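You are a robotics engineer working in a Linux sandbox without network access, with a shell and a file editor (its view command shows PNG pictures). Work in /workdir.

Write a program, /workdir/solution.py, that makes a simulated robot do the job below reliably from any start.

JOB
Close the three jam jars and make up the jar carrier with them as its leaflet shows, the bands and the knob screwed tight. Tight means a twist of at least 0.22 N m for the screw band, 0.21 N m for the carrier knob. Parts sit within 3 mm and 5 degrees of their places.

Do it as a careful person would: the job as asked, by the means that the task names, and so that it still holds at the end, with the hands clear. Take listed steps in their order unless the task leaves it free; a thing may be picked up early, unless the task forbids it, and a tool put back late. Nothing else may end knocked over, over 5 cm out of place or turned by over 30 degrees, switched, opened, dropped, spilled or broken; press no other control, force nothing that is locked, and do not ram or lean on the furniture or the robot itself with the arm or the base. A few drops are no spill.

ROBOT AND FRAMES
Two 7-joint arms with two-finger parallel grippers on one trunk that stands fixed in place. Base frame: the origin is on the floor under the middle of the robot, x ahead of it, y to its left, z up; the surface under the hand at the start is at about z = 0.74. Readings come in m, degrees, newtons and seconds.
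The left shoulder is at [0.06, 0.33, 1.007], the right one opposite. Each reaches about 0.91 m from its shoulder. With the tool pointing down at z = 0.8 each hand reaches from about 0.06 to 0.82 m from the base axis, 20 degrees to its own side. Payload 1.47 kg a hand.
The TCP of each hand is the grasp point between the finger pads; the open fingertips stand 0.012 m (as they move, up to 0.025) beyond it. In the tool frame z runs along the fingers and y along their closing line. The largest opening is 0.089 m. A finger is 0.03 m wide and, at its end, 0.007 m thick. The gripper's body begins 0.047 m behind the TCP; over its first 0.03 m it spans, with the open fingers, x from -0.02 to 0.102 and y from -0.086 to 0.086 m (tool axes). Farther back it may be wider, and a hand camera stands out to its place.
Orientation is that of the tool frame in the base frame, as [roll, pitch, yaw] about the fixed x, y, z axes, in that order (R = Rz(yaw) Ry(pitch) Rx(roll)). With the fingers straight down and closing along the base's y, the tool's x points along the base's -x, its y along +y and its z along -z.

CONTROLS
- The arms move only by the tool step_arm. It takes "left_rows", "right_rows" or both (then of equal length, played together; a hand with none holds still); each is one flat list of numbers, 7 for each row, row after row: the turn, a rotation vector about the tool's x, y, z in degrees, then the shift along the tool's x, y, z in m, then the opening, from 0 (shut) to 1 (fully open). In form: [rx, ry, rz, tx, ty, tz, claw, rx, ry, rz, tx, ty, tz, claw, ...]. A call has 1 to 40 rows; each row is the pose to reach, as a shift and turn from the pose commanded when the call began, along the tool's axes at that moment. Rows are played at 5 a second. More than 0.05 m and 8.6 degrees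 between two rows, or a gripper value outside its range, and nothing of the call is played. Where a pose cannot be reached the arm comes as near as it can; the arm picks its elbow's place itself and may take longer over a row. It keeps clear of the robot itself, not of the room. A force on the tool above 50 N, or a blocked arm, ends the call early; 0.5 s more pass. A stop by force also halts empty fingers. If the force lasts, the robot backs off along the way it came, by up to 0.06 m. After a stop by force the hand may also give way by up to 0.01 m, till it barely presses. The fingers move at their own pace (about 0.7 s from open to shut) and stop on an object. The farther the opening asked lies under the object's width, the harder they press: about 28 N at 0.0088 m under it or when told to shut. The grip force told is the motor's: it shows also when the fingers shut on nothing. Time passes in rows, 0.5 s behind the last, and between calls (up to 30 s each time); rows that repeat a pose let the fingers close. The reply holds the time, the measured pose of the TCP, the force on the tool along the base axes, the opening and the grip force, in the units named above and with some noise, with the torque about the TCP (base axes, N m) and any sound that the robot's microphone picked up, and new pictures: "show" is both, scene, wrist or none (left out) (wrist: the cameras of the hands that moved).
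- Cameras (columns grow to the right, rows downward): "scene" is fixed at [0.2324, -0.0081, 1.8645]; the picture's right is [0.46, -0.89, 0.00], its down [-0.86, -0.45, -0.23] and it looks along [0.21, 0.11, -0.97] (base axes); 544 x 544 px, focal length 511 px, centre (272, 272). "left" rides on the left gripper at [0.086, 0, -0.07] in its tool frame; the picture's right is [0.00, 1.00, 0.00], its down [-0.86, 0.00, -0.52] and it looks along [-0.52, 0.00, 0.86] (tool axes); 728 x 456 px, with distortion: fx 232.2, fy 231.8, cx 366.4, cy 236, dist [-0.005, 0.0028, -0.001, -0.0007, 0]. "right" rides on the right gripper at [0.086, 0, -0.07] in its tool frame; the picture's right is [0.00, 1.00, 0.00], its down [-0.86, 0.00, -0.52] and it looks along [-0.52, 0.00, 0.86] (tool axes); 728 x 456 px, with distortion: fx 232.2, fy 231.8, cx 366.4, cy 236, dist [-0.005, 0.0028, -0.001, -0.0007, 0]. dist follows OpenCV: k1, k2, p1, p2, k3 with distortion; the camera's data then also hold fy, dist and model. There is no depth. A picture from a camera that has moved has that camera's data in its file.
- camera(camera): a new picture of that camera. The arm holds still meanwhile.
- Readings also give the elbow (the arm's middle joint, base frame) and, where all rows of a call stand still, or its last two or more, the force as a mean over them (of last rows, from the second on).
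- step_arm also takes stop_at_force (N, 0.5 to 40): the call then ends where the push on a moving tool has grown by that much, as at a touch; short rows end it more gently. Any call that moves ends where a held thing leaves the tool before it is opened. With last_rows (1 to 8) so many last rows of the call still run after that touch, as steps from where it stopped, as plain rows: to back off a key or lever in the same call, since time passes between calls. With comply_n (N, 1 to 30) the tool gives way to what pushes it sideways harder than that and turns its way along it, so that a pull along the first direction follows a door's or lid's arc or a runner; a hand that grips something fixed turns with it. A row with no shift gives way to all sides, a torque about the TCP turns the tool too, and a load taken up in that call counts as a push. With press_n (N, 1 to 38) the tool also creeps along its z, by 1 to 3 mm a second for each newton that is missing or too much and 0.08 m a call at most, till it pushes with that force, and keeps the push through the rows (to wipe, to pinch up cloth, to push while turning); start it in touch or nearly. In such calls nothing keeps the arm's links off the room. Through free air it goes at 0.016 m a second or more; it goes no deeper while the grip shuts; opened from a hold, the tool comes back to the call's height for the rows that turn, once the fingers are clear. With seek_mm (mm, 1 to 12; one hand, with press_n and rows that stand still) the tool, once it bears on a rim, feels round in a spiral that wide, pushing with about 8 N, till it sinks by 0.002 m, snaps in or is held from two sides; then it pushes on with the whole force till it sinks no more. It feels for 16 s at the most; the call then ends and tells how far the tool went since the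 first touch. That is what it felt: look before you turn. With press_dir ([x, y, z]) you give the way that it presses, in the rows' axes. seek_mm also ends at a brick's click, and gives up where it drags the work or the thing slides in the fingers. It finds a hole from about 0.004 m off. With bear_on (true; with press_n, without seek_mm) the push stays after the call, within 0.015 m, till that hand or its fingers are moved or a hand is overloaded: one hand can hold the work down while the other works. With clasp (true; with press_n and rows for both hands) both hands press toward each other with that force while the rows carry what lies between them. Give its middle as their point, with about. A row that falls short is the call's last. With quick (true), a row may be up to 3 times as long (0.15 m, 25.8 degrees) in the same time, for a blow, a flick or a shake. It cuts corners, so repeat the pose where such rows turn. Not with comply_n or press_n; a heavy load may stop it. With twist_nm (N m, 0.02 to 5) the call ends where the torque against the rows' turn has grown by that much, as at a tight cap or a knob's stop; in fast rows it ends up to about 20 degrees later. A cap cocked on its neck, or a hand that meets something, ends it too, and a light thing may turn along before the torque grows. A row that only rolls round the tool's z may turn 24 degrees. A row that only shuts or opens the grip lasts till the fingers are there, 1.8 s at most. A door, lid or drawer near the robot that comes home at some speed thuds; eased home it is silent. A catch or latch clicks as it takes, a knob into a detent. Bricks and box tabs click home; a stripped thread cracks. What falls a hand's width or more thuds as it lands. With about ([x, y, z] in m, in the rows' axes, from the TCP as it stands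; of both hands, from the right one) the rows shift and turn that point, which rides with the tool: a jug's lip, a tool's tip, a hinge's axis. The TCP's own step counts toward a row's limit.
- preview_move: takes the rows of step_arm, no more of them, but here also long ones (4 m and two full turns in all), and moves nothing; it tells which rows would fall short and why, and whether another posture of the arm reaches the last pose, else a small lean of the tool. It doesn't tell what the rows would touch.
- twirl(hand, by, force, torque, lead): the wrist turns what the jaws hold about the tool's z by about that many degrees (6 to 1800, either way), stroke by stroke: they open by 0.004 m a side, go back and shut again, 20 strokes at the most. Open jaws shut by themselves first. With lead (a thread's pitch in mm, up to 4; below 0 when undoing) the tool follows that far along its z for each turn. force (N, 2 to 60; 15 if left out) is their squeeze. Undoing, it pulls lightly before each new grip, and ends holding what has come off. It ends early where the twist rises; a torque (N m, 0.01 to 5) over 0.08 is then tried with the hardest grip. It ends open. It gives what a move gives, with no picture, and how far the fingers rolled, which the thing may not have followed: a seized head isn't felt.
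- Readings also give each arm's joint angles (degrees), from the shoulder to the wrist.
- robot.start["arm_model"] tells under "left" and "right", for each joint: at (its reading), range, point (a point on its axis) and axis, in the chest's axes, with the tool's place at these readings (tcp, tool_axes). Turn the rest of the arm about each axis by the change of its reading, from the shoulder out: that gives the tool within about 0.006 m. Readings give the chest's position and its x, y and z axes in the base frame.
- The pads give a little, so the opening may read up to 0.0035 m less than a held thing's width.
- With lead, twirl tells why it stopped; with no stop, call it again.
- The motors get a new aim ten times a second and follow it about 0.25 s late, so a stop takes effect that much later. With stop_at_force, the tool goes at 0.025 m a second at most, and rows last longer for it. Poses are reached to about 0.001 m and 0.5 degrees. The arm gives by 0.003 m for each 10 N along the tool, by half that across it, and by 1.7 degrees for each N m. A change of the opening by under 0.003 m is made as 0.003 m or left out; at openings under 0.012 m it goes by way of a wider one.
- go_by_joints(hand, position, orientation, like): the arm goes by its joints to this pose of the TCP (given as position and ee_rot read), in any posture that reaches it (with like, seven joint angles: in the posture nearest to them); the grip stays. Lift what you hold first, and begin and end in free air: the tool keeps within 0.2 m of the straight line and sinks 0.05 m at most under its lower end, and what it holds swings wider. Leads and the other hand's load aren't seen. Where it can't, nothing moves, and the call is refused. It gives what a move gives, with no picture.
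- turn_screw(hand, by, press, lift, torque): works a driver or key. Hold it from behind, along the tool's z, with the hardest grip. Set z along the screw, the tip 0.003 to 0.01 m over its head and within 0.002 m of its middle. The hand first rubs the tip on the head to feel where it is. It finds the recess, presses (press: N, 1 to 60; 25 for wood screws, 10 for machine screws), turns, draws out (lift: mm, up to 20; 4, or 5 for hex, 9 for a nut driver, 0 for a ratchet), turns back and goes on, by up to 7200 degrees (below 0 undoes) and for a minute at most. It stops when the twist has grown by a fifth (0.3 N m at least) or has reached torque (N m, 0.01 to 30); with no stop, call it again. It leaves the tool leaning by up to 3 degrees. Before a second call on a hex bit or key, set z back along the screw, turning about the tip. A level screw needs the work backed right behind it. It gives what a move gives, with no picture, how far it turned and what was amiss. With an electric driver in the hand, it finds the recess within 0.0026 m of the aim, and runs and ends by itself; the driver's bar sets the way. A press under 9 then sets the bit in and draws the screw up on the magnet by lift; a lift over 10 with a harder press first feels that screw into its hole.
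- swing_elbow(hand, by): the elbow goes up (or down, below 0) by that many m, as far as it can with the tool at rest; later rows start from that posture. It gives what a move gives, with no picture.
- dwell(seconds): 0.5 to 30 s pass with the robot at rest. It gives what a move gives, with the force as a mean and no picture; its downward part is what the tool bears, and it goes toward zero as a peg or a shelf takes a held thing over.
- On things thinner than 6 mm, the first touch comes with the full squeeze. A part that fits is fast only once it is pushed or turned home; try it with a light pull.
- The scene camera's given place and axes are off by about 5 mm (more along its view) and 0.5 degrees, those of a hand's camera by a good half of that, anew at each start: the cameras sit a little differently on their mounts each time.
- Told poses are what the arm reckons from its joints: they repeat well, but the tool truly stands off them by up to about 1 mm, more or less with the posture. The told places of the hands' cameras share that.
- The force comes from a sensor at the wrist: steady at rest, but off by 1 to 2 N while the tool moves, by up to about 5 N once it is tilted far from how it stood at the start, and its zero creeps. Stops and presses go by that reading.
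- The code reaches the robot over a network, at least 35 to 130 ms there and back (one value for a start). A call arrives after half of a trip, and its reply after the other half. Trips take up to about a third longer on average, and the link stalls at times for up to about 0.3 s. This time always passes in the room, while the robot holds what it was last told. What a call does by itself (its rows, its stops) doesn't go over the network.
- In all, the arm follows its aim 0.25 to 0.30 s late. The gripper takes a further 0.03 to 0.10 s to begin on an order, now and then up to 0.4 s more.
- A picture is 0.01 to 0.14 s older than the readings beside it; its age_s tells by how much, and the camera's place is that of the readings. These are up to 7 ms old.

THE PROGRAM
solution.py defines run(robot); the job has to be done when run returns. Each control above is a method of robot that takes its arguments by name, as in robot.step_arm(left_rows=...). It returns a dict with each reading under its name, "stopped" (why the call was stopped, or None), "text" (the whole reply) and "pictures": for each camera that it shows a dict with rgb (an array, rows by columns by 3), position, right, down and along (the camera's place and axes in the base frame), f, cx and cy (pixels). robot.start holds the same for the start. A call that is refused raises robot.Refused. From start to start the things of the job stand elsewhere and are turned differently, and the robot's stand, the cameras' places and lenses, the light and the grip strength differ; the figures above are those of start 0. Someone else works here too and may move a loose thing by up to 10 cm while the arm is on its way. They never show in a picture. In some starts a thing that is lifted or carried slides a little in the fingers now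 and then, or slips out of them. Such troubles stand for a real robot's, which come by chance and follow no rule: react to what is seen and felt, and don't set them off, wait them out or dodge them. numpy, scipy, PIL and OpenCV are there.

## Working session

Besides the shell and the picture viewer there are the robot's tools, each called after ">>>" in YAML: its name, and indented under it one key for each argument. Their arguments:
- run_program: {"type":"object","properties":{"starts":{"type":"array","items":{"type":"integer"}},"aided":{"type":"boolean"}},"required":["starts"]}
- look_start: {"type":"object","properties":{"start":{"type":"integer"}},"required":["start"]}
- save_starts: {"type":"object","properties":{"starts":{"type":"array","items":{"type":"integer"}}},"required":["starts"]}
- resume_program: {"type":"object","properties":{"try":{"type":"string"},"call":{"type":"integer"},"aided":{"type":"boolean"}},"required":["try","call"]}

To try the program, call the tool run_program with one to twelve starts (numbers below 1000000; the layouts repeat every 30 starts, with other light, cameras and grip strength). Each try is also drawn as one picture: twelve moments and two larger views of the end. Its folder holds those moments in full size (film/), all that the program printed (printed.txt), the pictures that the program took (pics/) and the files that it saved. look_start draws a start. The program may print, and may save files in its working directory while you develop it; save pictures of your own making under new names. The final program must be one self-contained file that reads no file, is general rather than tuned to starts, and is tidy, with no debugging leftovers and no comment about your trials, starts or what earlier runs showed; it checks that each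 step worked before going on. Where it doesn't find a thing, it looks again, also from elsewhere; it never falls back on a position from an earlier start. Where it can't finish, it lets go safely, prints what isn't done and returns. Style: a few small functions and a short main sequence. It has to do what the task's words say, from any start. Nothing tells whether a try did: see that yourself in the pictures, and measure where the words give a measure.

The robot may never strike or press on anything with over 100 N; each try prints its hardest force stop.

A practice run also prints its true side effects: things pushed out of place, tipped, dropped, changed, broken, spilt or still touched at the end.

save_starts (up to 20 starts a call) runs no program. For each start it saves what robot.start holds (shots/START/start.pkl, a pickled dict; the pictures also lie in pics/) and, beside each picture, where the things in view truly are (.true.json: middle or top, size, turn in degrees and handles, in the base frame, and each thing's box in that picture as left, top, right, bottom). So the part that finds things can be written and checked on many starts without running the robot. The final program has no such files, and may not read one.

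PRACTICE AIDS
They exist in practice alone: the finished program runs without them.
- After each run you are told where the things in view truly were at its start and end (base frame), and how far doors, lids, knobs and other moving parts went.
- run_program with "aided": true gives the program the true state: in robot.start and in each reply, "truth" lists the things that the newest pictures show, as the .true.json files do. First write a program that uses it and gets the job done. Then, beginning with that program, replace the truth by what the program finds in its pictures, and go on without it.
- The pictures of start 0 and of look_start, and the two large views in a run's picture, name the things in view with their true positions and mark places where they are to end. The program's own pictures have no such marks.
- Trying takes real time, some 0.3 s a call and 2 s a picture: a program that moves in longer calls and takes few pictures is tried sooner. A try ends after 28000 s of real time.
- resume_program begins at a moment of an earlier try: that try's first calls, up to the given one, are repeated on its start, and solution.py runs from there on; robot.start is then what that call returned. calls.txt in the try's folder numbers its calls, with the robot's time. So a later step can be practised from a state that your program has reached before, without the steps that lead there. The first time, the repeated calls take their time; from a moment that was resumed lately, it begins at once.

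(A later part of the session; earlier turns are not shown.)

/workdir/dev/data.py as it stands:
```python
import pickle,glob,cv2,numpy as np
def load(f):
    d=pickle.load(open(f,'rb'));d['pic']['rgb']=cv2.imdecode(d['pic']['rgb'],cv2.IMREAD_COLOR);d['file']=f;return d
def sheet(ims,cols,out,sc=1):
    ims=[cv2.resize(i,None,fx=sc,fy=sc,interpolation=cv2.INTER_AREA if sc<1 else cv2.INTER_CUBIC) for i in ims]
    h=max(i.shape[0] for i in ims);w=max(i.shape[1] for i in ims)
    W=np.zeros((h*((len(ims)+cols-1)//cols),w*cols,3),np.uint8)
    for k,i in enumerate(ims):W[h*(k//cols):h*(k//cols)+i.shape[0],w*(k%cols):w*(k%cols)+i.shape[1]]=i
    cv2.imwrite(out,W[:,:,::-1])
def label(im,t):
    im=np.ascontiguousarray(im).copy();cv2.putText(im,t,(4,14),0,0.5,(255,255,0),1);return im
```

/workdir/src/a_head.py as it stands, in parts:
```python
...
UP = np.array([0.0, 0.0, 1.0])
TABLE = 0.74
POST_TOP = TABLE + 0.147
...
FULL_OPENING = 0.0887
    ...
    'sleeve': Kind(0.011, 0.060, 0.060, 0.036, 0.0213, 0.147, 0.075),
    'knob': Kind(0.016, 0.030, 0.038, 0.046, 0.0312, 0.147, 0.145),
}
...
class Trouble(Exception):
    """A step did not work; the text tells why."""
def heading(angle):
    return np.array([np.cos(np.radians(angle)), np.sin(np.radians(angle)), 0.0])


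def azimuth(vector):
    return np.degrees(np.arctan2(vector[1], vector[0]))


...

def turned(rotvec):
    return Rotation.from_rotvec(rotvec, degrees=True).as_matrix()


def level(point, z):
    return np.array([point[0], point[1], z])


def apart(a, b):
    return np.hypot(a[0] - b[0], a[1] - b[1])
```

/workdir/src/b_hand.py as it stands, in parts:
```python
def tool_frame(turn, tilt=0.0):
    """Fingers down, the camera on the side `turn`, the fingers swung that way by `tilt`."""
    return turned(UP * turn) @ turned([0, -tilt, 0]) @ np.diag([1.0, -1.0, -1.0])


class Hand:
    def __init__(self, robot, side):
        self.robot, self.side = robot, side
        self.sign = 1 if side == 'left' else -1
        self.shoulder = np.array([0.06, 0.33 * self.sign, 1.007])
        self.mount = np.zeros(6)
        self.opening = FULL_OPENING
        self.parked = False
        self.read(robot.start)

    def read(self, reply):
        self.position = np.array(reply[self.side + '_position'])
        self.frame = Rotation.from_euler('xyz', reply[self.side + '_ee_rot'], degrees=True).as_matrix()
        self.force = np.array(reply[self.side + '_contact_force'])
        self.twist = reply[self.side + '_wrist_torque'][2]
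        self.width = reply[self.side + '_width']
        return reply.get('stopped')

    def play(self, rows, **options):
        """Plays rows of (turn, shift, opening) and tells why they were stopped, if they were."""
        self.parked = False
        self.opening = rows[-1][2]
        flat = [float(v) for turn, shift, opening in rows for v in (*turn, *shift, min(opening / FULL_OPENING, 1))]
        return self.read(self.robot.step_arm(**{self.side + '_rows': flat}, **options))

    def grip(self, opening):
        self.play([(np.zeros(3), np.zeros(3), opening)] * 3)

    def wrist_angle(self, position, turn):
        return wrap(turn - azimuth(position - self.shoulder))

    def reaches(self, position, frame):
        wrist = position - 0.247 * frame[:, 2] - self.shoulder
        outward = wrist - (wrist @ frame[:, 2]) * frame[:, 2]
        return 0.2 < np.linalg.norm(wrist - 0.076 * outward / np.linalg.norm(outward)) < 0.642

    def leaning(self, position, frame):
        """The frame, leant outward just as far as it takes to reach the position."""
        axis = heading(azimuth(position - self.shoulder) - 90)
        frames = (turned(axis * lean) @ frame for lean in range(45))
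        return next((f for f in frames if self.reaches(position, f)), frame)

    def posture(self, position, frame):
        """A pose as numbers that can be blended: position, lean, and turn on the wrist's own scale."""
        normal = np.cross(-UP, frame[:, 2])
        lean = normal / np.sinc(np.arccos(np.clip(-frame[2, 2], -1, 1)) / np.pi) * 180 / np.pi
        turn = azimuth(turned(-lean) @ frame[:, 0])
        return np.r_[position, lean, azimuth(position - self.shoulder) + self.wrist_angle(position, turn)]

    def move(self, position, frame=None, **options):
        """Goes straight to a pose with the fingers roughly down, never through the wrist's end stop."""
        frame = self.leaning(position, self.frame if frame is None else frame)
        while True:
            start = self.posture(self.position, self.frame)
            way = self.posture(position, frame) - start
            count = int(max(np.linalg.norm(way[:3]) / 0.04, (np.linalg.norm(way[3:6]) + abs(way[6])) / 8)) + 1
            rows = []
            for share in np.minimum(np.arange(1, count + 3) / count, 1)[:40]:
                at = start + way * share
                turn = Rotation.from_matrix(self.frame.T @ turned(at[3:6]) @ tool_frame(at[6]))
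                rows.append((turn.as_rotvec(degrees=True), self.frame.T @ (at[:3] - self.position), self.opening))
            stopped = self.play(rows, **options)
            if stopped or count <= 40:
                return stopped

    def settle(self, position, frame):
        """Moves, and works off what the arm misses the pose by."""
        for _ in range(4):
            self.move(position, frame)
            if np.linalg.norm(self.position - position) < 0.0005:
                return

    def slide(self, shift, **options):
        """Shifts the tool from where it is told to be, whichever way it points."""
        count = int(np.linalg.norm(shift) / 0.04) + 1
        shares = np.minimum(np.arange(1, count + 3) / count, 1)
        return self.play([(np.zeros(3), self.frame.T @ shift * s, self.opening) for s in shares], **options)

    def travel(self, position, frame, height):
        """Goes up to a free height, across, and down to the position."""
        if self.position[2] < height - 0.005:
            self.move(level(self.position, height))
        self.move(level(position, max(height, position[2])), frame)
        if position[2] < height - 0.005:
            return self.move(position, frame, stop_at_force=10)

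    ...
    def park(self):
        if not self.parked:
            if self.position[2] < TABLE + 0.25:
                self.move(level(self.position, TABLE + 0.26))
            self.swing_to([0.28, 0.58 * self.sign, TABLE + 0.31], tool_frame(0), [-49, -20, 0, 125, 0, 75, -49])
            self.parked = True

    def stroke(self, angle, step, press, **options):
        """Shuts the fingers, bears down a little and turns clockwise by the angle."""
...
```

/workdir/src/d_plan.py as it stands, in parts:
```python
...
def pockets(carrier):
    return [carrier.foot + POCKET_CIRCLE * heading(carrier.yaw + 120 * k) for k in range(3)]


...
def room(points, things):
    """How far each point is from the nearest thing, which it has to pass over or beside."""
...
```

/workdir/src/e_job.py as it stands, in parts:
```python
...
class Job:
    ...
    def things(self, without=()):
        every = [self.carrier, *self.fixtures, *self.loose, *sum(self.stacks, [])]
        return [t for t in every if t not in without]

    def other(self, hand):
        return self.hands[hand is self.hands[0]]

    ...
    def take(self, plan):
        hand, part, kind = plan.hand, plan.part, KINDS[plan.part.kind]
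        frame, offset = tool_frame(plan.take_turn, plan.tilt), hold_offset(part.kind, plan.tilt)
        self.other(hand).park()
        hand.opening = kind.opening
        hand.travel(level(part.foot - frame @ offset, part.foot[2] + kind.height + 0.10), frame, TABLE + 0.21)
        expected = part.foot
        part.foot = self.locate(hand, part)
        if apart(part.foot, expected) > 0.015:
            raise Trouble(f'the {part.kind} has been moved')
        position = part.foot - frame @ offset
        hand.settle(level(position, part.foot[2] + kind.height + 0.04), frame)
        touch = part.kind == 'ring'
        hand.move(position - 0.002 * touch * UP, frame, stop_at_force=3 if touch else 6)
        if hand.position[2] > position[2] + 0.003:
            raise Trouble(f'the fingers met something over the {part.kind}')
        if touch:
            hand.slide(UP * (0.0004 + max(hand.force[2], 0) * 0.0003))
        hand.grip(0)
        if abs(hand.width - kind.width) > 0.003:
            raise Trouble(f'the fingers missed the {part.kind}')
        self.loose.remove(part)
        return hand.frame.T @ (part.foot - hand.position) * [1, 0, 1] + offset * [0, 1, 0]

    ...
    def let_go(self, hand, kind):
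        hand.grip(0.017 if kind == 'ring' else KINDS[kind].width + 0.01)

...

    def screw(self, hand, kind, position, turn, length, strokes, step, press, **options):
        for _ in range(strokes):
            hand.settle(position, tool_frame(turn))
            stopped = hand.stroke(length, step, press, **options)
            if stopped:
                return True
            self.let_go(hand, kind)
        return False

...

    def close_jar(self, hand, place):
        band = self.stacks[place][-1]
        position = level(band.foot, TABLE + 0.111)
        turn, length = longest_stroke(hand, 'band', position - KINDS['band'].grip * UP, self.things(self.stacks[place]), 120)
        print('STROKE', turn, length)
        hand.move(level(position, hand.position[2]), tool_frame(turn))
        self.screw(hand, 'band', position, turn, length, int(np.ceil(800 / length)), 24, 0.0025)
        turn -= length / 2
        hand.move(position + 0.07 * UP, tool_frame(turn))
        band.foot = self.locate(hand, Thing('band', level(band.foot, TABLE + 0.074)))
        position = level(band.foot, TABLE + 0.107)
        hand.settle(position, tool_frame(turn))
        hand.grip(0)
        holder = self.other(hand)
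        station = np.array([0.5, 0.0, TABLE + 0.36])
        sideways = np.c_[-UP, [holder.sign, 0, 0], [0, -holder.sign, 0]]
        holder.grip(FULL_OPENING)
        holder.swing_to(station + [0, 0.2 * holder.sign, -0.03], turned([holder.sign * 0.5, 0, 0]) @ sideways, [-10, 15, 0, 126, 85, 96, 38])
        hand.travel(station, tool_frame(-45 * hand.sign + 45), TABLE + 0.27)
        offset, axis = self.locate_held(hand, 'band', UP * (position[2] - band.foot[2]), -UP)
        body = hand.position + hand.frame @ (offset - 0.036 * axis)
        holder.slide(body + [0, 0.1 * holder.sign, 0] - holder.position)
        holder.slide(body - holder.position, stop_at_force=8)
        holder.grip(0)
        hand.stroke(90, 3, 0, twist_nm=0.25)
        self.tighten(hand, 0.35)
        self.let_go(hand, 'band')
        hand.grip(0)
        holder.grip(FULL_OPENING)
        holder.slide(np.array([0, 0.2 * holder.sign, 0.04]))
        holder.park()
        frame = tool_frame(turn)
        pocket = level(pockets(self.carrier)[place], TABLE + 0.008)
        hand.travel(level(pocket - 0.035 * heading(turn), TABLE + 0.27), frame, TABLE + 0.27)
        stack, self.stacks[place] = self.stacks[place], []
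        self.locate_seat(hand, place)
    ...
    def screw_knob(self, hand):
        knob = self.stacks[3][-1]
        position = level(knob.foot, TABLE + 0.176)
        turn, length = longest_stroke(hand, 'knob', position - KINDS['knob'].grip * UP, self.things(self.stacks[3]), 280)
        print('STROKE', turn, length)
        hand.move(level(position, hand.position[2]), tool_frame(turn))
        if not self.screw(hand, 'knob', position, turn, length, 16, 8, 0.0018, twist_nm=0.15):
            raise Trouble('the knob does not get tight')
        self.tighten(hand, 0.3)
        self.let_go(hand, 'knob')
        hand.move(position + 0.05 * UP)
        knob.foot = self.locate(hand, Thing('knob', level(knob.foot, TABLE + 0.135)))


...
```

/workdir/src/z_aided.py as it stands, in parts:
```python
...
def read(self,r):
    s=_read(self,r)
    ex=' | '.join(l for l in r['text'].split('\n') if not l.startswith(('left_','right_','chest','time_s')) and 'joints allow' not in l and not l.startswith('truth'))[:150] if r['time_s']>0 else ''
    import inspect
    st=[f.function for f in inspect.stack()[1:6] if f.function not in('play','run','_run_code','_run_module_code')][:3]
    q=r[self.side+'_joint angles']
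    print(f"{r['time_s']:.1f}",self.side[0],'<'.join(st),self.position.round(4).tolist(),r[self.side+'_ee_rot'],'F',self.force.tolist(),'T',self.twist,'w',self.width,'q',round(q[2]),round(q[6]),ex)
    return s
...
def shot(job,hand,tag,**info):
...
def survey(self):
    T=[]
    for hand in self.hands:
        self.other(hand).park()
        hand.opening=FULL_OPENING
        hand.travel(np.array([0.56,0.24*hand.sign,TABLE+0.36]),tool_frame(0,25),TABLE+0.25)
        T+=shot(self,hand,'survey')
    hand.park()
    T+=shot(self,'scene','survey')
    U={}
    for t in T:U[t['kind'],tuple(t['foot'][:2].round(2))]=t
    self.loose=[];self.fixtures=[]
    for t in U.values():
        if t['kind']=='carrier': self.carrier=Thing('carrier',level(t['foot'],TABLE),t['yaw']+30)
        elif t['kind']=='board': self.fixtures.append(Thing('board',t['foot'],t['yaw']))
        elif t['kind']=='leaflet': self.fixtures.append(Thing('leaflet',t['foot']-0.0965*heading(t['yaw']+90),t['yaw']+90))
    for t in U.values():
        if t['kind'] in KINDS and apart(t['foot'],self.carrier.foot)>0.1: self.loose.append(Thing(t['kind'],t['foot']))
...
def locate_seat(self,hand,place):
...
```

View /workdir/t.png

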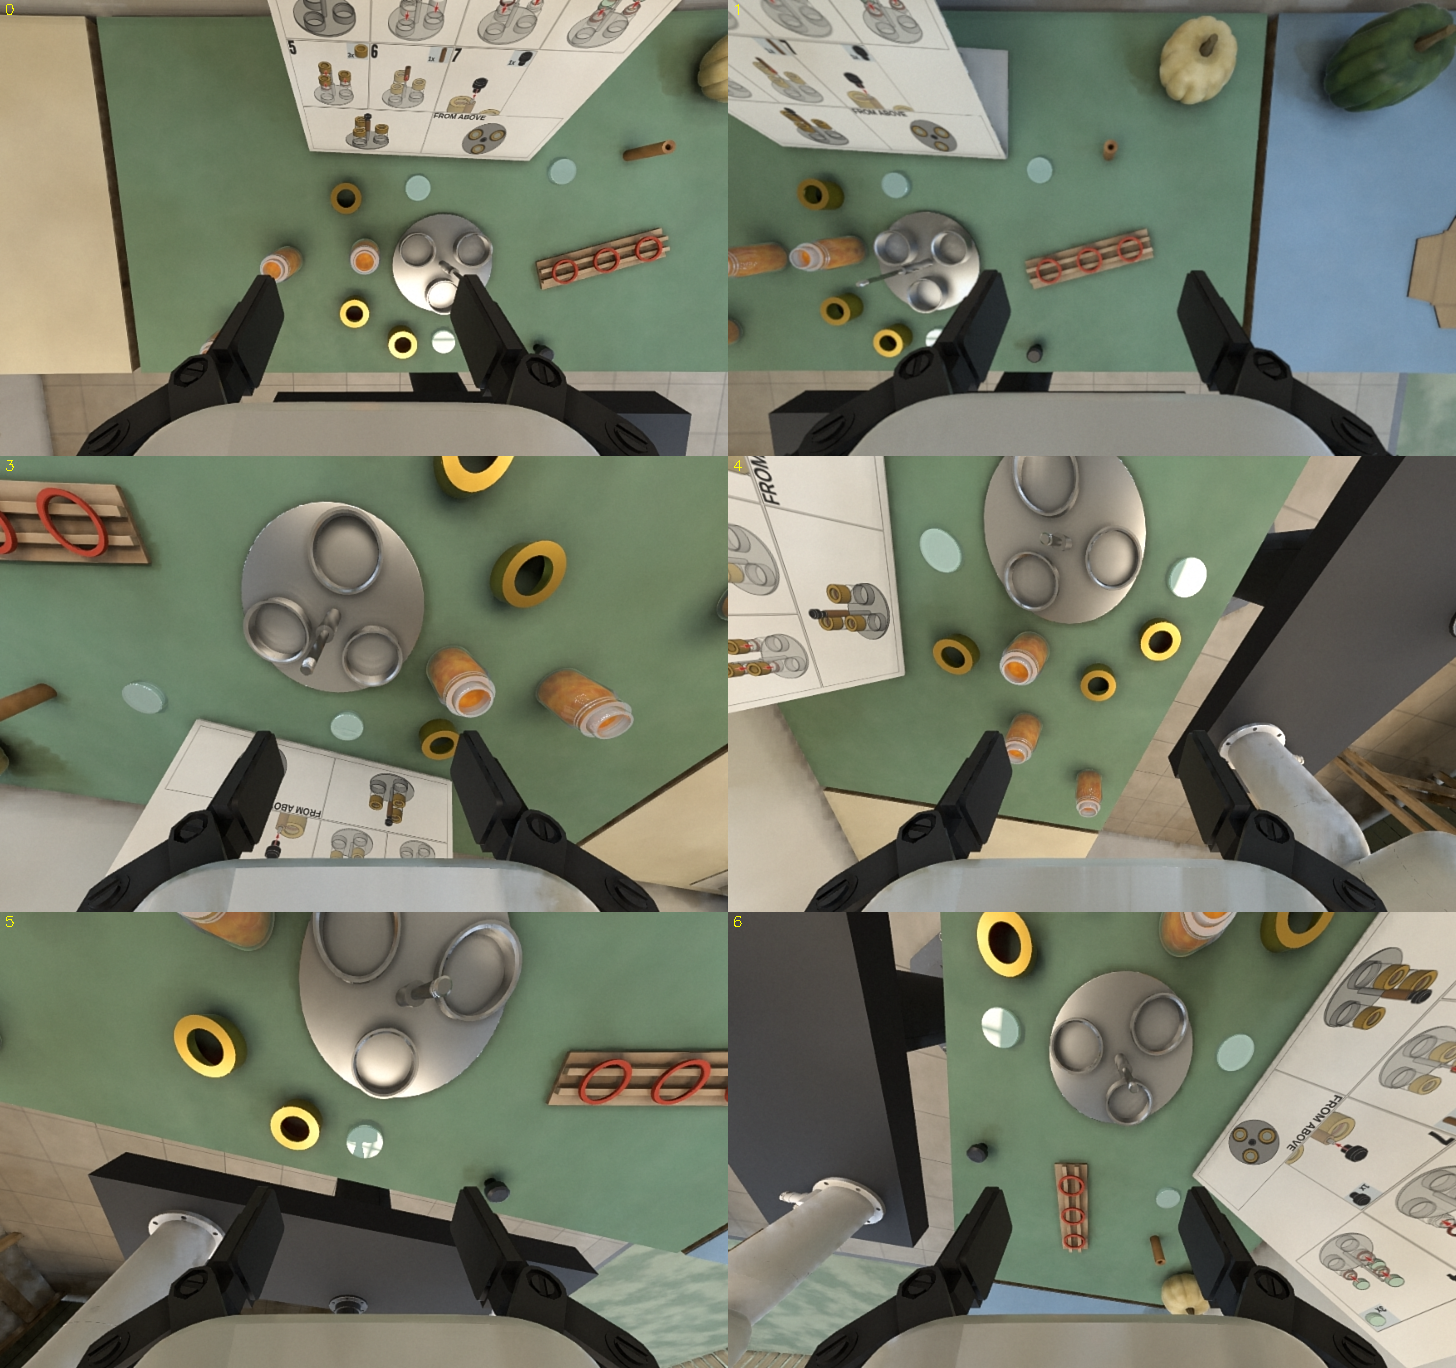

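```bash
cd /workdir && python3 - <<'E'
import re
p='src/b_hand.py';s=open(p).read()
s=s.replace("""        self.parked = False
        self.read(robot.start)
""","""        self.parked = False
        self.read(robot.start)
        self.aim, self.aim_frame = self.position, self.frame
""")
s=s.replace("""        self.width = reply[self.side + '_width']
""","""        self.width = reply[self.side + '_width']
        self.joints = reply[self.side + '_joint angles']
""")
s=s.replace("""        self.parked = False
        self.opening = rows[-1][2]
        flat = [float(v) for turn, shift, opening in rows for v in (*turn, *shift, min(opening / FULL_OPENING, 1))]
        return self.read(self.robot.step_arm(**{self.side + '_rows': flat}, **options))
""","""        flat = [float(v) for turn, shift, opening in rows for v in (*turn, *shift, min(opening / FULL_OPENING, 1))]
        stopped = self.read(self.robot.step_arm(**{self.side + '_rows': flat}, **options))
        turn, shift, self.opening = rows[-1]
        self.aim, self.aim_frame = self.aim + self.aim_frame @ shift, self.aim_frame @ turned(turn)
        if stopped or np.linalg.norm(self.aim - self.position) > 0.004 or abs(self.aim_frame - self.frame).max() > 0.04:
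            self.aim, self.aim_frame = self.position, self.frame
        self.parked = False
        return stopped
""")
s=s.replace("""        frame = self.leaning(position, self.frame if frame is None else frame)
        while True:
            start = self.posture(self.position, self.frame)
""","""        frame = self.leaning(position, self.aim_frame if frame is None else frame)
        while True:
            start = self.posture(self.aim, self.aim_frame)
""")
s=s.replace("""                turn = Rotation.from_matrix(self.frame.T @ turned(at[3:6]) @ tool_frame(at[6]))
                rows.append((turn.as_rotvec(degrees=True), self.frame.T @ (at[:3] - self.position), self.opening))
            stopped = self.play(rows, **options)
""","""                turn = rotvec(self.aim_frame.T @ turned(at[3:6]) @ tool_frame(at[6]))
                rows.append((turn, self.aim_frame.T @ (at[:3] - self.aim), self.opening))
            stopped = self.play(rows, **options)
            self.aim = self.aim + 0.3 * (self.position - self.aim)
            self.aim_frame = turned(0.3 * rotvec(self.frame @ self.aim_frame.T)) @ self.aim_frame
""")
s=s.replace("""        for _ in range(4):
            self.move(position, frame)
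            if np.linalg.norm(self.position - position) < 0.0005:""","""        for _ in range(3):
            self.move(position, frame)
            if apart(self.position, position) < 0.0007:""")
s=s.replace("self.frame.T @ shift * s","self.aim_frame.T @ shift * s")
s=s.replace("""        self.parked = False
        self.read(self.robot.go_by_joints(""","""        self.aim, self.aim_frame, self.parked = np.array(position), frame, False
        self.read(self.robot.go_by_joints(""")
s+='''    def wring(self):
        """Turns on in small steps till the twist is ample, and tells the highest twist felt."""
        highest = 0
        for _ in range(15):
            self.play([(UP * 2, np.zeros(3), 0)])
            highest = max(highest, self.twist)
            if highest > 0.4:
                break
        return highest


'''
s=s.replace("**options)\n\n\n    def wring","**options)\n\n    def wring")
open(p,'w').write(s)
p='src/a_head.py';s=open(p).read()
s=s.replace("def level(","def rotvec(matrix):\n    return Rotation.from_matrix(matrix).as_rotvec(degrees=True)\n\n\ndef level(").replace("def turned(rotvec):\n    return Rotation.from_rotvec(rotvec,","def turned(vector):\n    return Rotation.from_rotvec(vector,")
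s=s.replace("0.0312, 0.147, 0.145)","0.0312, 0.147, 0.142)")
open(p,'w').write(s)
p='src/e_job.py';s=open(p).read()
a=s.index("    def screw(self");b=s.index("    def close_jar")
s=s[:a]+'''    def run_on(self, hand, position, turn, length):
        for _ in range(int(np.ceil(800 / length))):
            hand.move(position, tool_frame(turn))
            hand.stroke(length, 24, 0.0025)
            self.let_go(hand, 'band')

    def tighten(self, hand, kind, position, turn, length, strokes, step):
        for _ in range(strokes):
            hand.move(position, tool_frame(turn))
            twist = hand.wring() if hand.stroke(length, step, 0.0015, twist_nm=0.15) else 0
            self.let_go(hand, kind)
            if twist > 0.25:
                print('   TIGHT', kind, twist)
                return
        raise Trouble(f'the {kind} does not get tight')

    def draw_carrier_near(self):
        def far(shift, margin):
            places = [*(level(p, TABLE + 0.14) for p in pockets(self.carrier)), level(self.carrier.foot, TABLE + 0.205)]
            return not all(any(h.reaches(p + shift + margin * heading(azimuth(p - h.shoulder)), tool_frame(0))
                               for h in self.hands) for p in places)

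        if not far(0, 0):
            return
        others = [*self.fixtures, *self.loose]
        shifts = [length * heading(way) for length in np.arange(0.01, 0.17, 0.01) for way in range(90, 271, 10)]
        shifts = [s for s in shifts if not far(s, 0.012)
                  and room(self.carrier.foot + np.linspace(0.2, 1, 5)[:, None] * s, others).min() > 0.105]
        if not shifts:
            raise Trouble('there is no room to draw the carrier within reach')
        hand = min(self.hands, key=lambda h: apart(self.carrier.foot, h.shoulder))
        self.other(hand).park()
        position = level(self.carrier.foot, POST_TOP - 0.012)
        frame = hand.leaning(position + 0.06 * UP, tool_frame(azimuth(position - hand.shoulder)))
        hand.opening = 0.04
        hand.travel(position + 0.06 * UP, frame, TABLE + 0.21)
        self.locate_seat(hand, 3)
        print('DRAG', shifts[0])
        if apart(self.carrier.foot, position) < 0.01:
            hand.move(level(self.carrier.foot, position[2]), frame, stop_at_force=6)
            hand.grip(0)
            hand.slide(shifts[0], stop_at_force=30)
            hand.grip(0.04)
            self.carrier.foot = level(hand.position, TABLE)
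            hand.move(hand.position + 0.06 * UP)
            self.locate_seat(hand, 3)

'''+s[b:]
s=s.replace("self.screw(hand, 'band', position, turn, length, int(np.ceil(800 / length)), 24, 0.0025)","self.run_on(hand, position, turn, length)")
s=s.replace("""        hand.stroke(90, 3, 0, twist_nm=0.25)
        self.tighten(hand, 0.35)
        self.let_go(hand, 'band')
""","""        self.tighten(hand, 'band', station, 0, 90, 6, 3)
        hand.move(station, tool_frame(0))
""")
s=s.replace("tool_frame(-45 * hand.sign + 45)","tool_frame(0)")
s=s.replace("""        if not self.screw(hand, 'knob', position, turn, length, 16, 8, 0.0018, twist_nm=0.15):
            raise Trouble('the knob does not get tight')
        self.tighten(hand, 0.3)
        self.let_go(hand, 'knob')
""","""        self.tighten(hand, 'knob', position, turn, length, 16, 8)
""").replace("self.things(self.stacks[3]), 280)","self.things(self.stacks[3]), 270)")
s=s.replace("""        self.other(hand).park()
        hand.opening = kind.opening
""","""        self.other(hand).park()
        if abs(hand.joints[2]) > 45:
            hand.park()
        hand.opening = kind.opening
""")
s=s.replace("""        for _ in range(4):
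            parts =""","""        for _ in range(5):
            self.draw_carrier_near()
            parts =""")
open(p,'w').write(s)
p='src/z_aided.py';s=open(p).read()
s=s.replace("DATA=[]\n","DATA=[]\nLOG=open('log.txt','w',buffering=1)\nimport builtins\ndef print(*a): builtins.print(*a,file=LOG)\n")
s=s.replace("""        hand.travel(np.array([0.56,0.24*hand.sign,TABLE+0.36]),tool_frame(0,25),TABLE+0.25)
        T+=shot(self,hand,'survey')
""","""        for x,y in ((0.5,0.42),(0.6,0.12)):
            hand.travel(np.array([x,y*hand.sign,TABLE+0.34]),tool_frame(0,20),TABLE+0.25)
            T+=shot(self,hand,'survey')
""")
s=s.replace("'q',round(q[2]),round(q[6])","'q',round(q[2]),round(q[6]),'e',round(r[self.side+'_elbow'][2],2)")
open(p,'w').write(s)
E
cat src/a_head.py src/b_hand.py src/d_plan.py src/e_job.py src/z_aided.py > solution.py && (cd /tmp && python3 /workdir/solution.py)
```

```text
(no output)
```

>>> run_program:
  starts: [31,33,34,35,36,37]
  aided: true

```text
start 31: the program ran to its end; ended at 1035 s after 528 calls; force stops 0; side effects: none; picture: runs/016_start31/film.png
truly, at the start (base frame, m): jar carrier middle [0.561, 0.086, 0.813], turned -92.0 degrees; glass-top jar middle [0.519, 0.537, 0.782], turned -5.0 degrees; sealing ring middle [0.551, -0.09, 0.756], turned -95.0 degrees; glass disc lid middle [0.424, -0.114, 0.746], turned -53.0 degrees; glass-top jar middle [0.762, 0.185, 0.782], turned -108.0 degrees; sealing ring middle [0.544, -0.171, 0.756], turned -95.0 degrees; glass disc lid middle [0.72, 0.051, 0.746], turned 2.0 degrees; glass-top jar middle [0.448, 0.262, 0.782], turned -162.0 degrees; sealing ring middle [0.537, -0.253, 0.756], turned -95.0 degrees; glass disc lid middle [0.724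, -0.121, 0.746], turned -165.0 degrees; wooden sleeve middle [0.779, -0.228, 0.77], turned 22.0 degrees; screw band middle [0.537, 0.254, 0.753], turned -91.0 degrees; screw band middle [0.72, 0.3, 0.753], turned 18.0 degrees; screw band middle [0.705, 0.429, 0.753], turned 14.0 degrees; carrier knob middle [0.633, -0.13, 0.755], turned 102.0 degrees; ribbed drying board middle [0.544, -0.171, 0.747], turned -95.0 degrees
truly, at the end (base frame, m): jar carrier middle [0.561, 0.086, 0.813], turned -92.0 degrees; glass-top jar middle [0.5, 0.088, 0.79], turned -142.0 degrees; glass disc lid middle [0.5, 0.088, 0.832], turned 123.0 degrees; glass-top jar middle [0.595, 0.138, 0.79], turned -29.0 degrees; glass disc lid middle [0.594, 0.138, 0.831], turned 153.0 degrees; glass-top jar middle [0.591, 0.03, 0.79], turned -28.0 degrees; sealing ring middle [0.566, 0.104, 0.79], turned 161.0 degrees; glass disc lid middle [0.59, 0.031, 0.832], turned -25.0 degrees; wooden sleeve middle [0.561, 0.086, 0.845], turned 4.0 degrees; screw band middle [0.591, 0.03, 0.827], turned -117.0 degrees; screw band middle [0.595, 0.138, 0.826], turned -101.0 degrees; screw band middle [0.5, 0.088, 0.827], turned 108.0 degrees; carrier knob middle [0.561, 0.086, 0.89], turned 114.0 degrees

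start 33: the program ran to its end; ended at 1134 s after 559 calls; force stops 0; side effects: none; picture: runs/016_start33/film.png
truly, at the start (base frame, m): jar carrier middle [0.644, 0.068, 0.813], turned 92.0 degrees; glass-top jar middle [0.397, 0.052, 0.782], turned -34.0 degrees; sealing ring middle [0.483, -0.132, 0.756], turned -84.0 degrees; glass disc lid middle [0.393, -0.259, 0.746], turned 162.0 degrees; glass-top jar middle [0.572, 0.364, 0.782], turned 90.0 degrees; sealing ring middle [0.492, -0.213, 0.756], turned -84.0 degrees; glass disc lid middle [0.374, -0.05, 0.746], turned -161.0 degrees; glass-top jar middle [0.533, 0.502, 0.782], turned 140.0 degrees; sealing ring middle [0.5, -0.295, 0.756], turned -84.0 degrees; glass disc lid middle [0.561, -0.408, 0.746], turned -41.0 degrees; wooden sleeve middle [0.709, -0.233, 0.77], turned 49.0 degrees; screw band middle [0.427, 0.17, 0.753], turned 144.0 degrees; screw band middle [0.467, 0.279, 0.753], turned 160.0 degrees; screw band middle [0.569, 0.25, 0.753], turned 114.0 degrees; carrier knob middle [0.635, -0.299, 0.755], turned -2.0 degrees; ribbed drying board middle [0.492, -0.213, 0.747], turned -84.0 degrees
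truly, at the end (base frame, m): jar carrier middle [0.644, 0.068, 0.813], turned 92.0 degrees; glass-top jar middle [0.615, 0.014, 0.79], turned -51.0 degrees; glass disc lid middle [0.612, 0.12, 0.832], turned -9.0 degrees; glass-top jar middle [0.612, 0.12, 0.79], turned -100.0 degrees; glass disc lid middle [0.706, 0.07, 0.832], turned 52.0 degrees; glass-top jar middle [0.707, 0.07, 0.79], turned -58.0 degrees; glass disc lid middle [0.616, 0.014, 0.832], turned -39.0 degrees; wooden sleeve middle [0.644, 0.068, 0.845], turned 100.0 degrees; screw band middle [0.707, 0.07, 0.827], turned 142.0 degrees; screw band middle [0.615, 0.014, 0.827], turned -23.0 degrees; screw band middle [0.612, 0.12, 0.827], turned 68.0 degrees; carrier knob middle [0.644, 0.068, 0.89], turned 49.0 degrees

start 34: the program crashed; ended at 266 s after 144 calls; force stops 0; side effects: jc ring1 on the floor; jc ring2 on the floor; picture: runs/016_start34/film.png
truly, at the start (base frame, m): jar carrier middle [0.707, -0.032, 0.813], turned -81.0 degrees; glass-top jar middle [0.543, 0.067, 0.782], turned 96.0 degrees; sealing ring middle [0.564, -0.211, 0.756], turned -85.0 degrees; glass disc lid middle [0.46, -0.277, 0.746], turned 91.0 degrees; glass-top jar middle [0.449, 0.211, 0.782], turned -50.0 degrees; sealing ring middle [0.571, -0.293, 0.756], turned -85.0 degrees; glass disc lid middle [0.866, -0.315, 0.746], turned -104.0 degrees; glass-top jar middle [0.454, 0.43, 0.782], turned 73.0 degrees; sealing ring middle [0.579, -0.374, 0.756], turned -85.0 degrees; glass disc lid middle [0.434, -0.049, 0.746], turned -10.0 degrees; wooden sleeve middle [0.658, -0.422, 0.77], turned -30.0 degrees; screw band middle [0.451, 0.111, 0.753], turned 136.0 degrees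; screw band middle [0.656, 0.239, 0.753], turned 38.0 degrees; screw band middle [0.627, 0.456, 0.753], turned 43.0 degrees; carrier knob middle [0.51, -0.054, 0.755], turned 124.0 degrees; ribbed drying board middle [0.571, -0.293, 0.747], turned -85.0 degrees
truly, at the end (base frame, m): jar carrier middle [0.669, -0.014, 0.813], turned -76.0 degrees; glass-top jar middle [0.712, -0.059, 0.79], turned 7.0 degrees; sealing ring middle [0.564, -0.211, 0.756], turned -85.0 degrees; glass disc lid middle [0.46, -0.277, 0.746], turned 91.0 degrees; glass-top jar middle [0.687, 0.046, 0.79], turned 40.0 degrees; sealing ring middle [0.376, 0.339, 0.002], turned 115.0 degrees; glass disc lid middle [0.866, -0.315, 0.746], turned -104.0 degrees; glass-top jar middle [0.61, -0.029, 0.79], turned -107.0 degrees; sealing ring middle [0.26, -0.208, 0.002], turned -101.0 degrees; glass disc lid middle [0.434, -0.049, 0.746], turned -10.0 degrees; wooden sleeve middle [0.658, -0.422, 0.77], turned -30.0 degrees; screw band middle [0.451, 0.111, 0.753], turned 136.0 degrees; screw band middle [0.656, 0.239, 0.753], turned 38.0 degrees; screw band middle [0.627, 0.456, 0.753], turned 43.0 degrees; carrier knob middle [0.51, -0.054, 0.755], turned 124.0 degrees
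Traceback (most recent call last):
  File "solution.py", line 532, in run
    hand = job.fit(kind, place)
  File "solution.py", line 401, in fit
    raise Trouble(f'no hand can take a {kind}')
<run_path>.Trouble: no hand can take a ring

start 35: the program ran to its end; ended at 1038 s after 533 calls; force stops 0; side effects: none; picture: runs/016_start35/film.png
truly, at the start (base frame, m): jar carrier middle [0.505, 0.135, 0.813], turned -98.0 degrees; glass-top jar middle [0.725, 0.266, 0.782], turned 17.0 degrees; sealing ring middle [0.48, -0.038, 0.756], turned -90.0 degrees; glass disc lid middle [0.805, -0.117, 0.746], turned -179.0 degrees; glass-top jar middle [0.39, 0.461, 0.782], turned 73.0 degrees; sealing ring middle [0.48, -0.12, 0.756], turned -90.0 degrees; glass disc lid middle [0.566, -0.098, 0.746], turned -111.0 degrees; glass-top jar middle [0.69, 0.453, 0.782], turned -167.0 degrees; sealing ring middle [0.48, -0.202, 0.756], turned -90.0 degrees; glass disc lid middle [0.377, -0.07, 0.746], turned -93.0 degrees; wooden sleeve middle [0.398, -0.127, 0.77], turned -67.0 degrees; screw band middle [0.448, 0.347, 0.753], turned -24.0 degrees; screw band middle [0.587, 0.371, 0.753], turned -112.0 degrees; screw band middle [0.627, 0.585, 0.753], turned 15.0 degrees; carrier knob middle [0.371, -0.182, 0.755], turned -145.0 degrees; ribbed drying board middle [0.48, -0.12, 0.747], turned -90.0 degrees
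truly, at the end (base frame, m): jar carrier middle [0.505, 0.135, 0.813], turned -98.0 degrees; glass-top jar middle [0.543, 0.185, 0.79], turned 31.0 degrees; glass disc lid middle [0.529, 0.077, 0.832], turned 129.0 degrees; glass-top jar middle [0.53, 0.077, 0.79], turned -77.0 degrees; glass disc lid middle [0.443, 0.144, 0.832], turned 4.0 degrees; glass-top jar middle [0.443, 0.144, 0.79], turned 10.0 degrees; glass disc lid middle [0.544, 0.185, 0.832], turned -169.0 degrees; wooden sleeve middle [0.505, 0.135, 0.845], turned -47.0 degrees; screw band middle [0.53, 0.077, 0.827], turned 59.0 degrees; screw band middle [0.443, 0.144, 0.827], turned -82.0 degrees; screw band middle [0.543, 0.185, 0.827], turned 132.0 degrees; carrier knob middle [0.505, 0.135, 0.89], turned -138.0 degrees

start 36: the program crashed; ended at 732 s after 404 calls; force stops 0; side effects: jc band2 on the floor; picture: runs/016_start36/film.png
truly, at the start (base frame, m): jar carrier middle [0.502, 0.133, 0.813], turned 88.0 degrees; glass-top jar middle [0.735, 0.117, 0.782], turned -122.0 degrees; sealing ring middle [0.465, -0.063, 0.756], turned -98.0 degrees; glass disc lid middle [0.637, -0.178, 0.746], turned -98.0 degrees; glass-top jar middle [0.551, 0.32, 0.782], turned 89.0 degrees; sealing ring middle [0.454, -0.144, 0.756], turned -98.0 degrees; glass disc lid middle [0.7, -0.104, 0.746], turned -102.0 degrees; glass-top jar middle [0.66, 0.315, 0.782], turned 138.0 degrees; sealing ring middle [0.443, -0.225, 0.756], turned -98.0 degrees; glass disc lid middle [0.575, -0.287, 0.746], turned 71.0 degrees; wooden sleeve middle [0.584, -0.005, 0.77], turned -138.0 degrees; screw band middle [0.674, 0.224, 0.753], turned 10.0 degrees; screw band middle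 [0.485, 0.42, 0.753], turned 148.0 degrees; screw band middle [0.813, 0.433, 0.753], turned 121.0 degrees; carrier knob middle [0.756, 0.017, 0.755], turned -77.0 degrees; ribbed drying board middle [0.454, -0.144, 0.747], turned -98.0 degrees
truly, at the end (base frame, m): jar carrier middle [0.502, 0.133, 0.813], turned 88.0 degrees; glass-top jar middle [0.565, 0.131, 0.79], turned -99.0 degrees; glass disc lid middle [0.565, 0.131, 0.832], turned -68.0 degrees; glass-top jar middle [0.47, 0.08, 0.79], turned 33.0 degrees; glass disc lid middle [0.469, 0.081, 0.832], turned -50.0 degrees; glass-top jar middle [0.473, 0.188, 0.79], turned 58.0 degrees; glass disc lid middle [0.473, 0.187, 0.832], turned -50.0 degrees; wooden sleeve middle [0.584, -0.005, 0.77], turned -138.0 degrees; screw band middle [0.473, 0.188, 0.827], turned 76.0 degrees; screw band middle [0.47, 0.08, 0.827], turned -65.0 degrees; carrier knob middle [0.756, 0.017, 0.755], turned -77.0 degrees
Traceback (most recent call last):
  File "solution.py", line 532, in run
    hand = job.fit(kind, place)
  File "solution.py", line 401, in fit
    raise Trouble(f'no hand can take a {kind}')
<run_path>.Trouble: no hand can take a band

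start 37: the program ran to its end; ended at 1040 s after 540 calls; force stops 0; side effects: none; picture: runs/016_start37/film.png
truly, at the start (base frame, m): jar carrier middle [0.617, -0.057, 0.813], turned -89.0 degrees; glass-top jar middle [0.609, 0.186, 0.782], turned -170.0 degrees; sealing ring middle [0.428, -0.161, 0.756], turned -90.0 degrees; glass disc lid middle [0.734, -0.39, 0.746], turned 129.0 degrees; glass-top jar middle [0.788, 0.048, 0.782], turned -41.0 degrees; sealing ring middle [0.428, -0.243, 0.756], turned -90.0 degrees; glass disc lid middle [0.553, -0.414, 0.746], turned 126.0 degrees; glass-top jar middle [0.518, 0.124, 0.782], turned -20.0 degrees; sealing ring middle [0.428, -0.325, 0.756], turned -90.0 degrees; glass disc lid middle [0.738, -0.209, 0.746], turned -98.0 degrees; wooden sleeve middle [0.593, 0.1, 0.77], turned 144.0 degrees; screw band middle [0.435, -0.023, 0.753], turned -37.0 degrees; screw band middle [0.557, 0.353, 0.753], turned 118.0 degrees; screw band middle [0.747, 0.243, 0.753], turned -17.0 degrees; carrier knob middle [0.539, -0.248, 0.755], turned 86.0 degrees; ribbed drying board middle [0.428, -0.243, 0.747], turned -90.0 degrees
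truly, at the end (base frame, m): jar carrier middle [0.618, -0.057, 0.813], turned -89.0 degrees; glass-top jar middle [0.556, -0.059, 0.79], turned -114.0 degrees; glass disc lid middle [0.557, -0.058, 0.832], turned 165.0 degrees; glass-top jar middle [0.649, -0.003, 0.79], turned -31.0 degrees; glass disc lid middle [0.648, -0.003, 0.832], turned -147.0 degrees; glass-top jar middle [0.65, -0.11, 0.79], turned -59.0 degrees; glass disc lid middle [0.65, -0.11, 0.832], turned -68.0 degrees; wooden sleeve middle [0.618, -0.057, 0.845], turned 134.0 degrees; screw band middle [0.65, -0.11, 0.827], turned 137.0 degrees; screw band middle [0.556, -0.059, 0.827], turned 37.0 degrees; screw band middle [0.649, -0.003, 0.827], turned -113.0 degrees; carrier knob middle [0.618, -0.057, 0.89], turned 95.0 degrees
```

```bash
cd /workdir; for d in runs/01[6-9]* runs/02*; do echo == $d; grep -E "TROUBLE|MOVED|SLID|DRAG|TIGHT|sound|heard|left the|reach" $d/log.txt | cut -c1-200; grep "short by" $d/log.txt | awk '{printf "%s ",$3*1000}'; echo; done
```

```text
== runs/016_start31
171.8 r move<travel<put [0.5687, 0.1075, 0.9393] [-179.9, -0.1, 19.9] F [-0.7, 0.2, -0.1] T 0.0 w 0.0 q 39 33 e 1.16 stopped in row 12 (right hand): the held thing left the tool; the commanded pose is
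   HELD ring [-0.004   0.0026  0.1513] tilt 70 expected [ 0.     -0.0191  0.026 ] SLID
   TIGHT band 0.52
   HELD band [0.0007 0.0002 0.0358] tilt 0 expected [0.   0.   0.03] SLID
   TIGHT band 0.42
   TIGHT band 0.55
   TIGHT knob 0.42
0.2 0 -0.2 -1.9 -0.7 -0.4 0.3 -1.1 0 -0.2 5.1 0.2 1.7 0.3 0.8 -1.3 0.7 
== runs/016_start33
   TIGHT band 0.41
   HELD band [-0.0007  0.0002  0.035 ] tilt 0 expected [0.   0.   0.03] SLID
   TIGHT band 0.42
   TIGHT band 0.55
   HELD band [-0.0005  0.      0.0351] tilt 0 expected [0.    0.    0.029] SLID
   TIGHT knob 0.42
0.4 0.1 0.2 -1 -0.3 -1.2 -0.1 0.1 -0.4 0.2 4.6 -0.2 1.5 -0.1 5.6 -0.1 0.2 0.5 
== runs/016_start34
DRAG [-0.04698463  0.01710101  0.        ]
   CARRIER MOVED {'kind': 'carrier', 'foot': array([ 0.676, -0.016,  0.74 ]), 'centre': array([ 0.676, -0.016,  0.813]), 'yaw': -77.0, 'tilt': 0}
DRAG [-0.01969616  0.00347296  0.        ]
   CARRIER MOVED {'kind': 'carrier', 'foot': array([ 0.669, -0.014,  0.74 ]), 'centre': array([ 0.669, -0.014,  0.813]), 'yaw': -76.0, 'tilt': 0}
231.3 r grip<let_go<fit [0.3467, 0.2298, 0.7654] [-180.0, 0.0, 59.9] F [0.3, -0.1, 0.5] T -0.01 w 0.0168 q 39 23 e 1.15 heard: thud, thud
264.7 r grip<let_go<fit [0.3457, 0.2298, 0.7654] [180.0, -0.1, 60.2] F [0.0, 0.5, 0.3] T -0.01 w 0.0163 q 38 23 e 1.15 heard: thud, thud
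-0.2 -0.5 -0.2 -0.3 -0.1 
== runs/016_start35
   TIGHT band 0.44
   TIGHT band 0.55
   TIGHT band 0.52
   HELD band [ 0.0009 -0.0008  0.0354] tilt 0 expected [0.    0.    0.032] SLID
   TIGHT knob 0.46
0.1 -0.1 -0.3 0 -1 -0.1 -0.2 -0.1 -0.2 0.3 2 0.1 1.7 0 3 -0.1 0.5 
== runs/016_start36
   TIGHT band 0.62
   TIGHT band 0.41
   HELD band [ 0.0001 -0.      0.0349] tilt 0 expected [0.   0.   0.03] SLID
689.9 l grip<let_go<fit [0.3295, 0.01, 0.7743] [-179.9, -19.7, -50.0] F [-0.1, -0.6, -0.5] T 0.05 w 0.0673 q 21 45 e 1.29 heard: thud, thud
TROUBLE the fingers missed the band
0.2 0 0 -0.1 -1.3 -0.3 -0.2 0.2 -0.5 0 0.9 -0.2 4.3 -4.8 
== runs/016_start37
TROUBLE the fingers missed the jar
   TIGHT band 0.45
   TIGHT band 0.54
   HELD band [0.0004 0.0002 0.0349] tilt 0 expected [0.    0.    0.031] SLID
   TIGHT band 0.45
   TIGHT knob 0.45
0.3 0 0 -1 -1.2 -1.2 -0.2 0 -0.2 0 1.1 -0.1 4.1 0.1 1.8 -0.3 0.3 
== runs/02*
grep: runs/02*/log.txt: No such file or directory
grep: runs/02*/log.txt: No such file or directory
```

```bash
cd /workdir && f=runs/016_start31/log.txt; n=$(grep -n "left the tool" $f | head -1 | cut -d: -f1); sed -n "$((n-13)),$((n+3))p" $f | cut -c1-170; echo; grep -h -A9 "PLAN ring" runs/016*/log.txt | grep -E "move<take|slide<take|grip<take" | cut -c1-150 | awk '{print $3,$6,$11,$12,$13,$17}' | paste - - - ; python3 - <<'E'
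import sys;sys.path.insert(0,'dev')
from data import *
D=[load(f) for f in sorted(glob.glob('runs/016_start31/d*.pkl'))]
i=[k for k,d in enumerate(D) if d.get('kind')=='ring'];print(i)
sheet([label(D[k]['pic']['rgb'],str(k)) for k in i[:6]],2,'t.png')
E
```

```text
PLAN ring 1 right [ 0.537 -0.253  0.754] 0 -5.0 20 None
149.0 l move<park<take [0.5935, 0.1381, 1.0] [-179.9, -10.1, -79.9] F [0.3, -0.4, 0.1] T -0.01 w 0.0679 q 52 -55 e 1.27 
150.9 l swing_to<park<take [0.2782, 0.5797, 1.0502] [179.8, -0.3, 0.3] F [0.4, -0.4, 0.1] T -0.01 w 0.0679 q -1 -48 e 1.29 
154.1 r move<travel<take [0.5349, -0.2707, 0.9504] [179.9, -0.3, -4.8] F [-0.3, -0.2, 0.1] T 0.01 w 0.0217 q 36 14 e 1.3 
158.8 r move<travel<take [0.5348, -0.2707, 0.8584] [179.9, -0.3, -4.8] F [-0.1, 0.1, 0.2] T 0.0 w 0.0217 q 38 20 e 1.28 
   TRUE ring (array([ 0.537, -0.253,  0.754]), 0) expected [ 0.537 -0.253  0.754]
160.2 r move<settle<take [0.5347, -0.2716, 0.7985] [179.9, 0.0, -4.8] F [-0.6, 0.1, -0.2] T 0.0 w 0.0217 q 34 25 e 1.27 
161.4 r move<settle<take [0.5347, -0.2716, 0.7987] [179.9, 0.0, -4.8] F [-0.3, 0.1, 0.1] T 0.0 w 0.0217 q 34 25 e 1.27 
162.6 r move<settle<take [0.5347, -0.2716, 0.7987] [179.9, 0.0, -4.8] F [-0.3, 0.1, 0.2] T 0.0 w 0.0217 q 34 25 e 1.27 
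164.3 r move<take<fit [0.5352, -0.2716, 0.779] [179.9, 0.0, -4.8] F [-0.3, 0.2, 0.6] T 0.0 w 0.0217 q 32 27 e 1.26 stopped in row 3 (right hand): the force on the tool ch
165.6 r slide<take<fit [0.5353, -0.2717, 0.779] [179.9, 0.0, -4.8] F [-0.4, 0.4, 0.0] T 0.0 w 0.0217 q 32 27 e 1.26 
166.9 r grip<take<fit [0.5354, -0.2718, 0.78] [179.9, 0.0, -4.8] F [-0.1, 0.5, -0.1] T 0.0 w 0.0109 q 32 27 e 1.26 
168.8 r move<travel<put [0.5357, -0.272, 0.9395] [179.9, -0.1, -4.8] F [-0.5, 0.3, -0.2] T 0.0 w 0.0109 q 38 14 e 1.3 
171.8 r move<travel<put [0.5687, 0.1075, 0.9393] [-179.9, -0.1, 19.9] F [-0.7, 0.2, -0.1] T 0.0 w 0.0 q 39 33 e 1.16 stopped in row 12 (right hand): the held thing left t
   HELD ring [-0.004   0.0026  0.1513] tilt 70 expected [ 0.     -0.0191  0.026 ] SLID
173.2 r move<put<fit [0.6019, 0.1201, 0.9393] [-178.9, -2.6, 19.8] F [-0.1, 0.3, 0.1] T 0.0 w 0.0 q 36 29 e 1.13 
174.6 r move<settle<put [0.6014, 0.1198, 0.8639] [179.9, 0.0, 19.9] F [-0.1, 0.4, -0.6] T 0.01 w 0.0 q 34 30 e 1.1 

move<take<fit 0.779] [-0.3, 0.2, 0.6] 0.0217	move<take<fit 0.779] [0.0, -0.3, 1.1] 0.022	slide<take<fit 0.7797] [0.2, -0.8, 0.3] 0.022
grip<take<fit 0.7797] [0.1, -0.6, 0.3] 0.0109	move<take<fit 0.779] [-0.3, -0.1, 0.1] 0.022	slide<take<fit 0.779] [-0.1, 0.1, -0.4] 0.022
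grip<take<fit 0.779] [-0.1, -0.4, 0.0] 0.0109	move<take<fit 0.7796] [-0.1, 0.2, 0.9] 0.022	slide<take<fit 0.7803] [0.1, 0.2, 0.2] 0.022
grip<take<fit 0.7803] [0.0, 0.0, 0.3] 0.0108	move<take<fit 0.7793] [0.2, 0.0, 0.5] 0.0216	slide<take<fit 0.7793] [0.2, 0.2, 0.0] 0.0216
grip<take<fit 0.7793] [0.5, 0.0, 0.0] 0.0108	move<take<fit 0.7791] [0.4, -0.2, 0.6] 0.0216	slide<take<fit 0.7791] [0.3, -0.1, 0.1] 0.0216
grip<take<fit 0.7802] [0.4, 0.1, -0.2] 0.0108	move<take<fit 0.7795] [0.2, -0.3, 0.2] 0.0224	move<take<fit 0.7794] [0.3, 0.0, 0.5] 0.0216
slide<take<fit 0.7794] [0.1, 0.2, 0.2] 0.0216	move<take<fit 0.779] [-0.2, -0.2, 0.5] 0.022	slide<take<fit 0.779] [-0.1, 0.1, 0.3] 0.022
grip<take<fit 0.779] [-0.5, 0.1, 0.0] 0.0109	move<take<fit 0.7794] [0.3, 0.1, 0.9] 0.0217	slide<take<fit 0.7803] [0.7, -0.2, 0.0] 0.0217
grip<take<fit 0.7803] [0.5, -0.2, 0.0] 0.0109	move<take<fit 0.7791] [0.0, 0.0, 0.5] 0.0217	move<take<fit 0.7795] [-0.1, 0.0, 0.4] 0.0215
slide<take<fit 0.7795] [0.0, 0.0, -0.3] 0.0215	grip<take<fit 0.7795] [-0.3, 0.3, -0.2] 0.0107	move<take<fit 0.7795] [-0.5, -0.2, 1.2] 0.0215
slide<take<fit 0.7806] [0.0, -0.2, -0.1] 0.0215	grip<take<fit 0.7806] [0.2, 0.2, -0.1] 0.0107	move<take<fit 0.7794] [-0.3, -0.1, 0.1] 0.0218
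slide<take<fit 0.7794] [-0.1, -0.2, -0.1] 0.0218	grip<take<fit 0.7794] [0.0, -0.2, -0.4] 0.0107	move<take<fit 0.779] [0.1, 0.1, 0.5] 0.0223
slide<take<fit 0.779] [0.3, 0.3, -0.2] 0.0223	move<take<fit 0.7792] [0.1, -0.1, 1.5] 0.0217	slide<take<fit 0.7802] [0.2, 0.2, 0.1] 0.0217
grip<take<fit 0.7802] [0.2, 0.3, -0.1] 0.0109	move<take<fit 0.7791] [0.2, 0.1, 1.0] 0.0217	slide<take<fit 0.7802] [0.1, 0.4, 0.2] 0.0217
grip<take<fit 0.7801] [0.1, 0.2, 0.1] 0.0105		
[25, 27, 28, 29, 31, 32, 33, 35, 36, 38, 42, 46]
```

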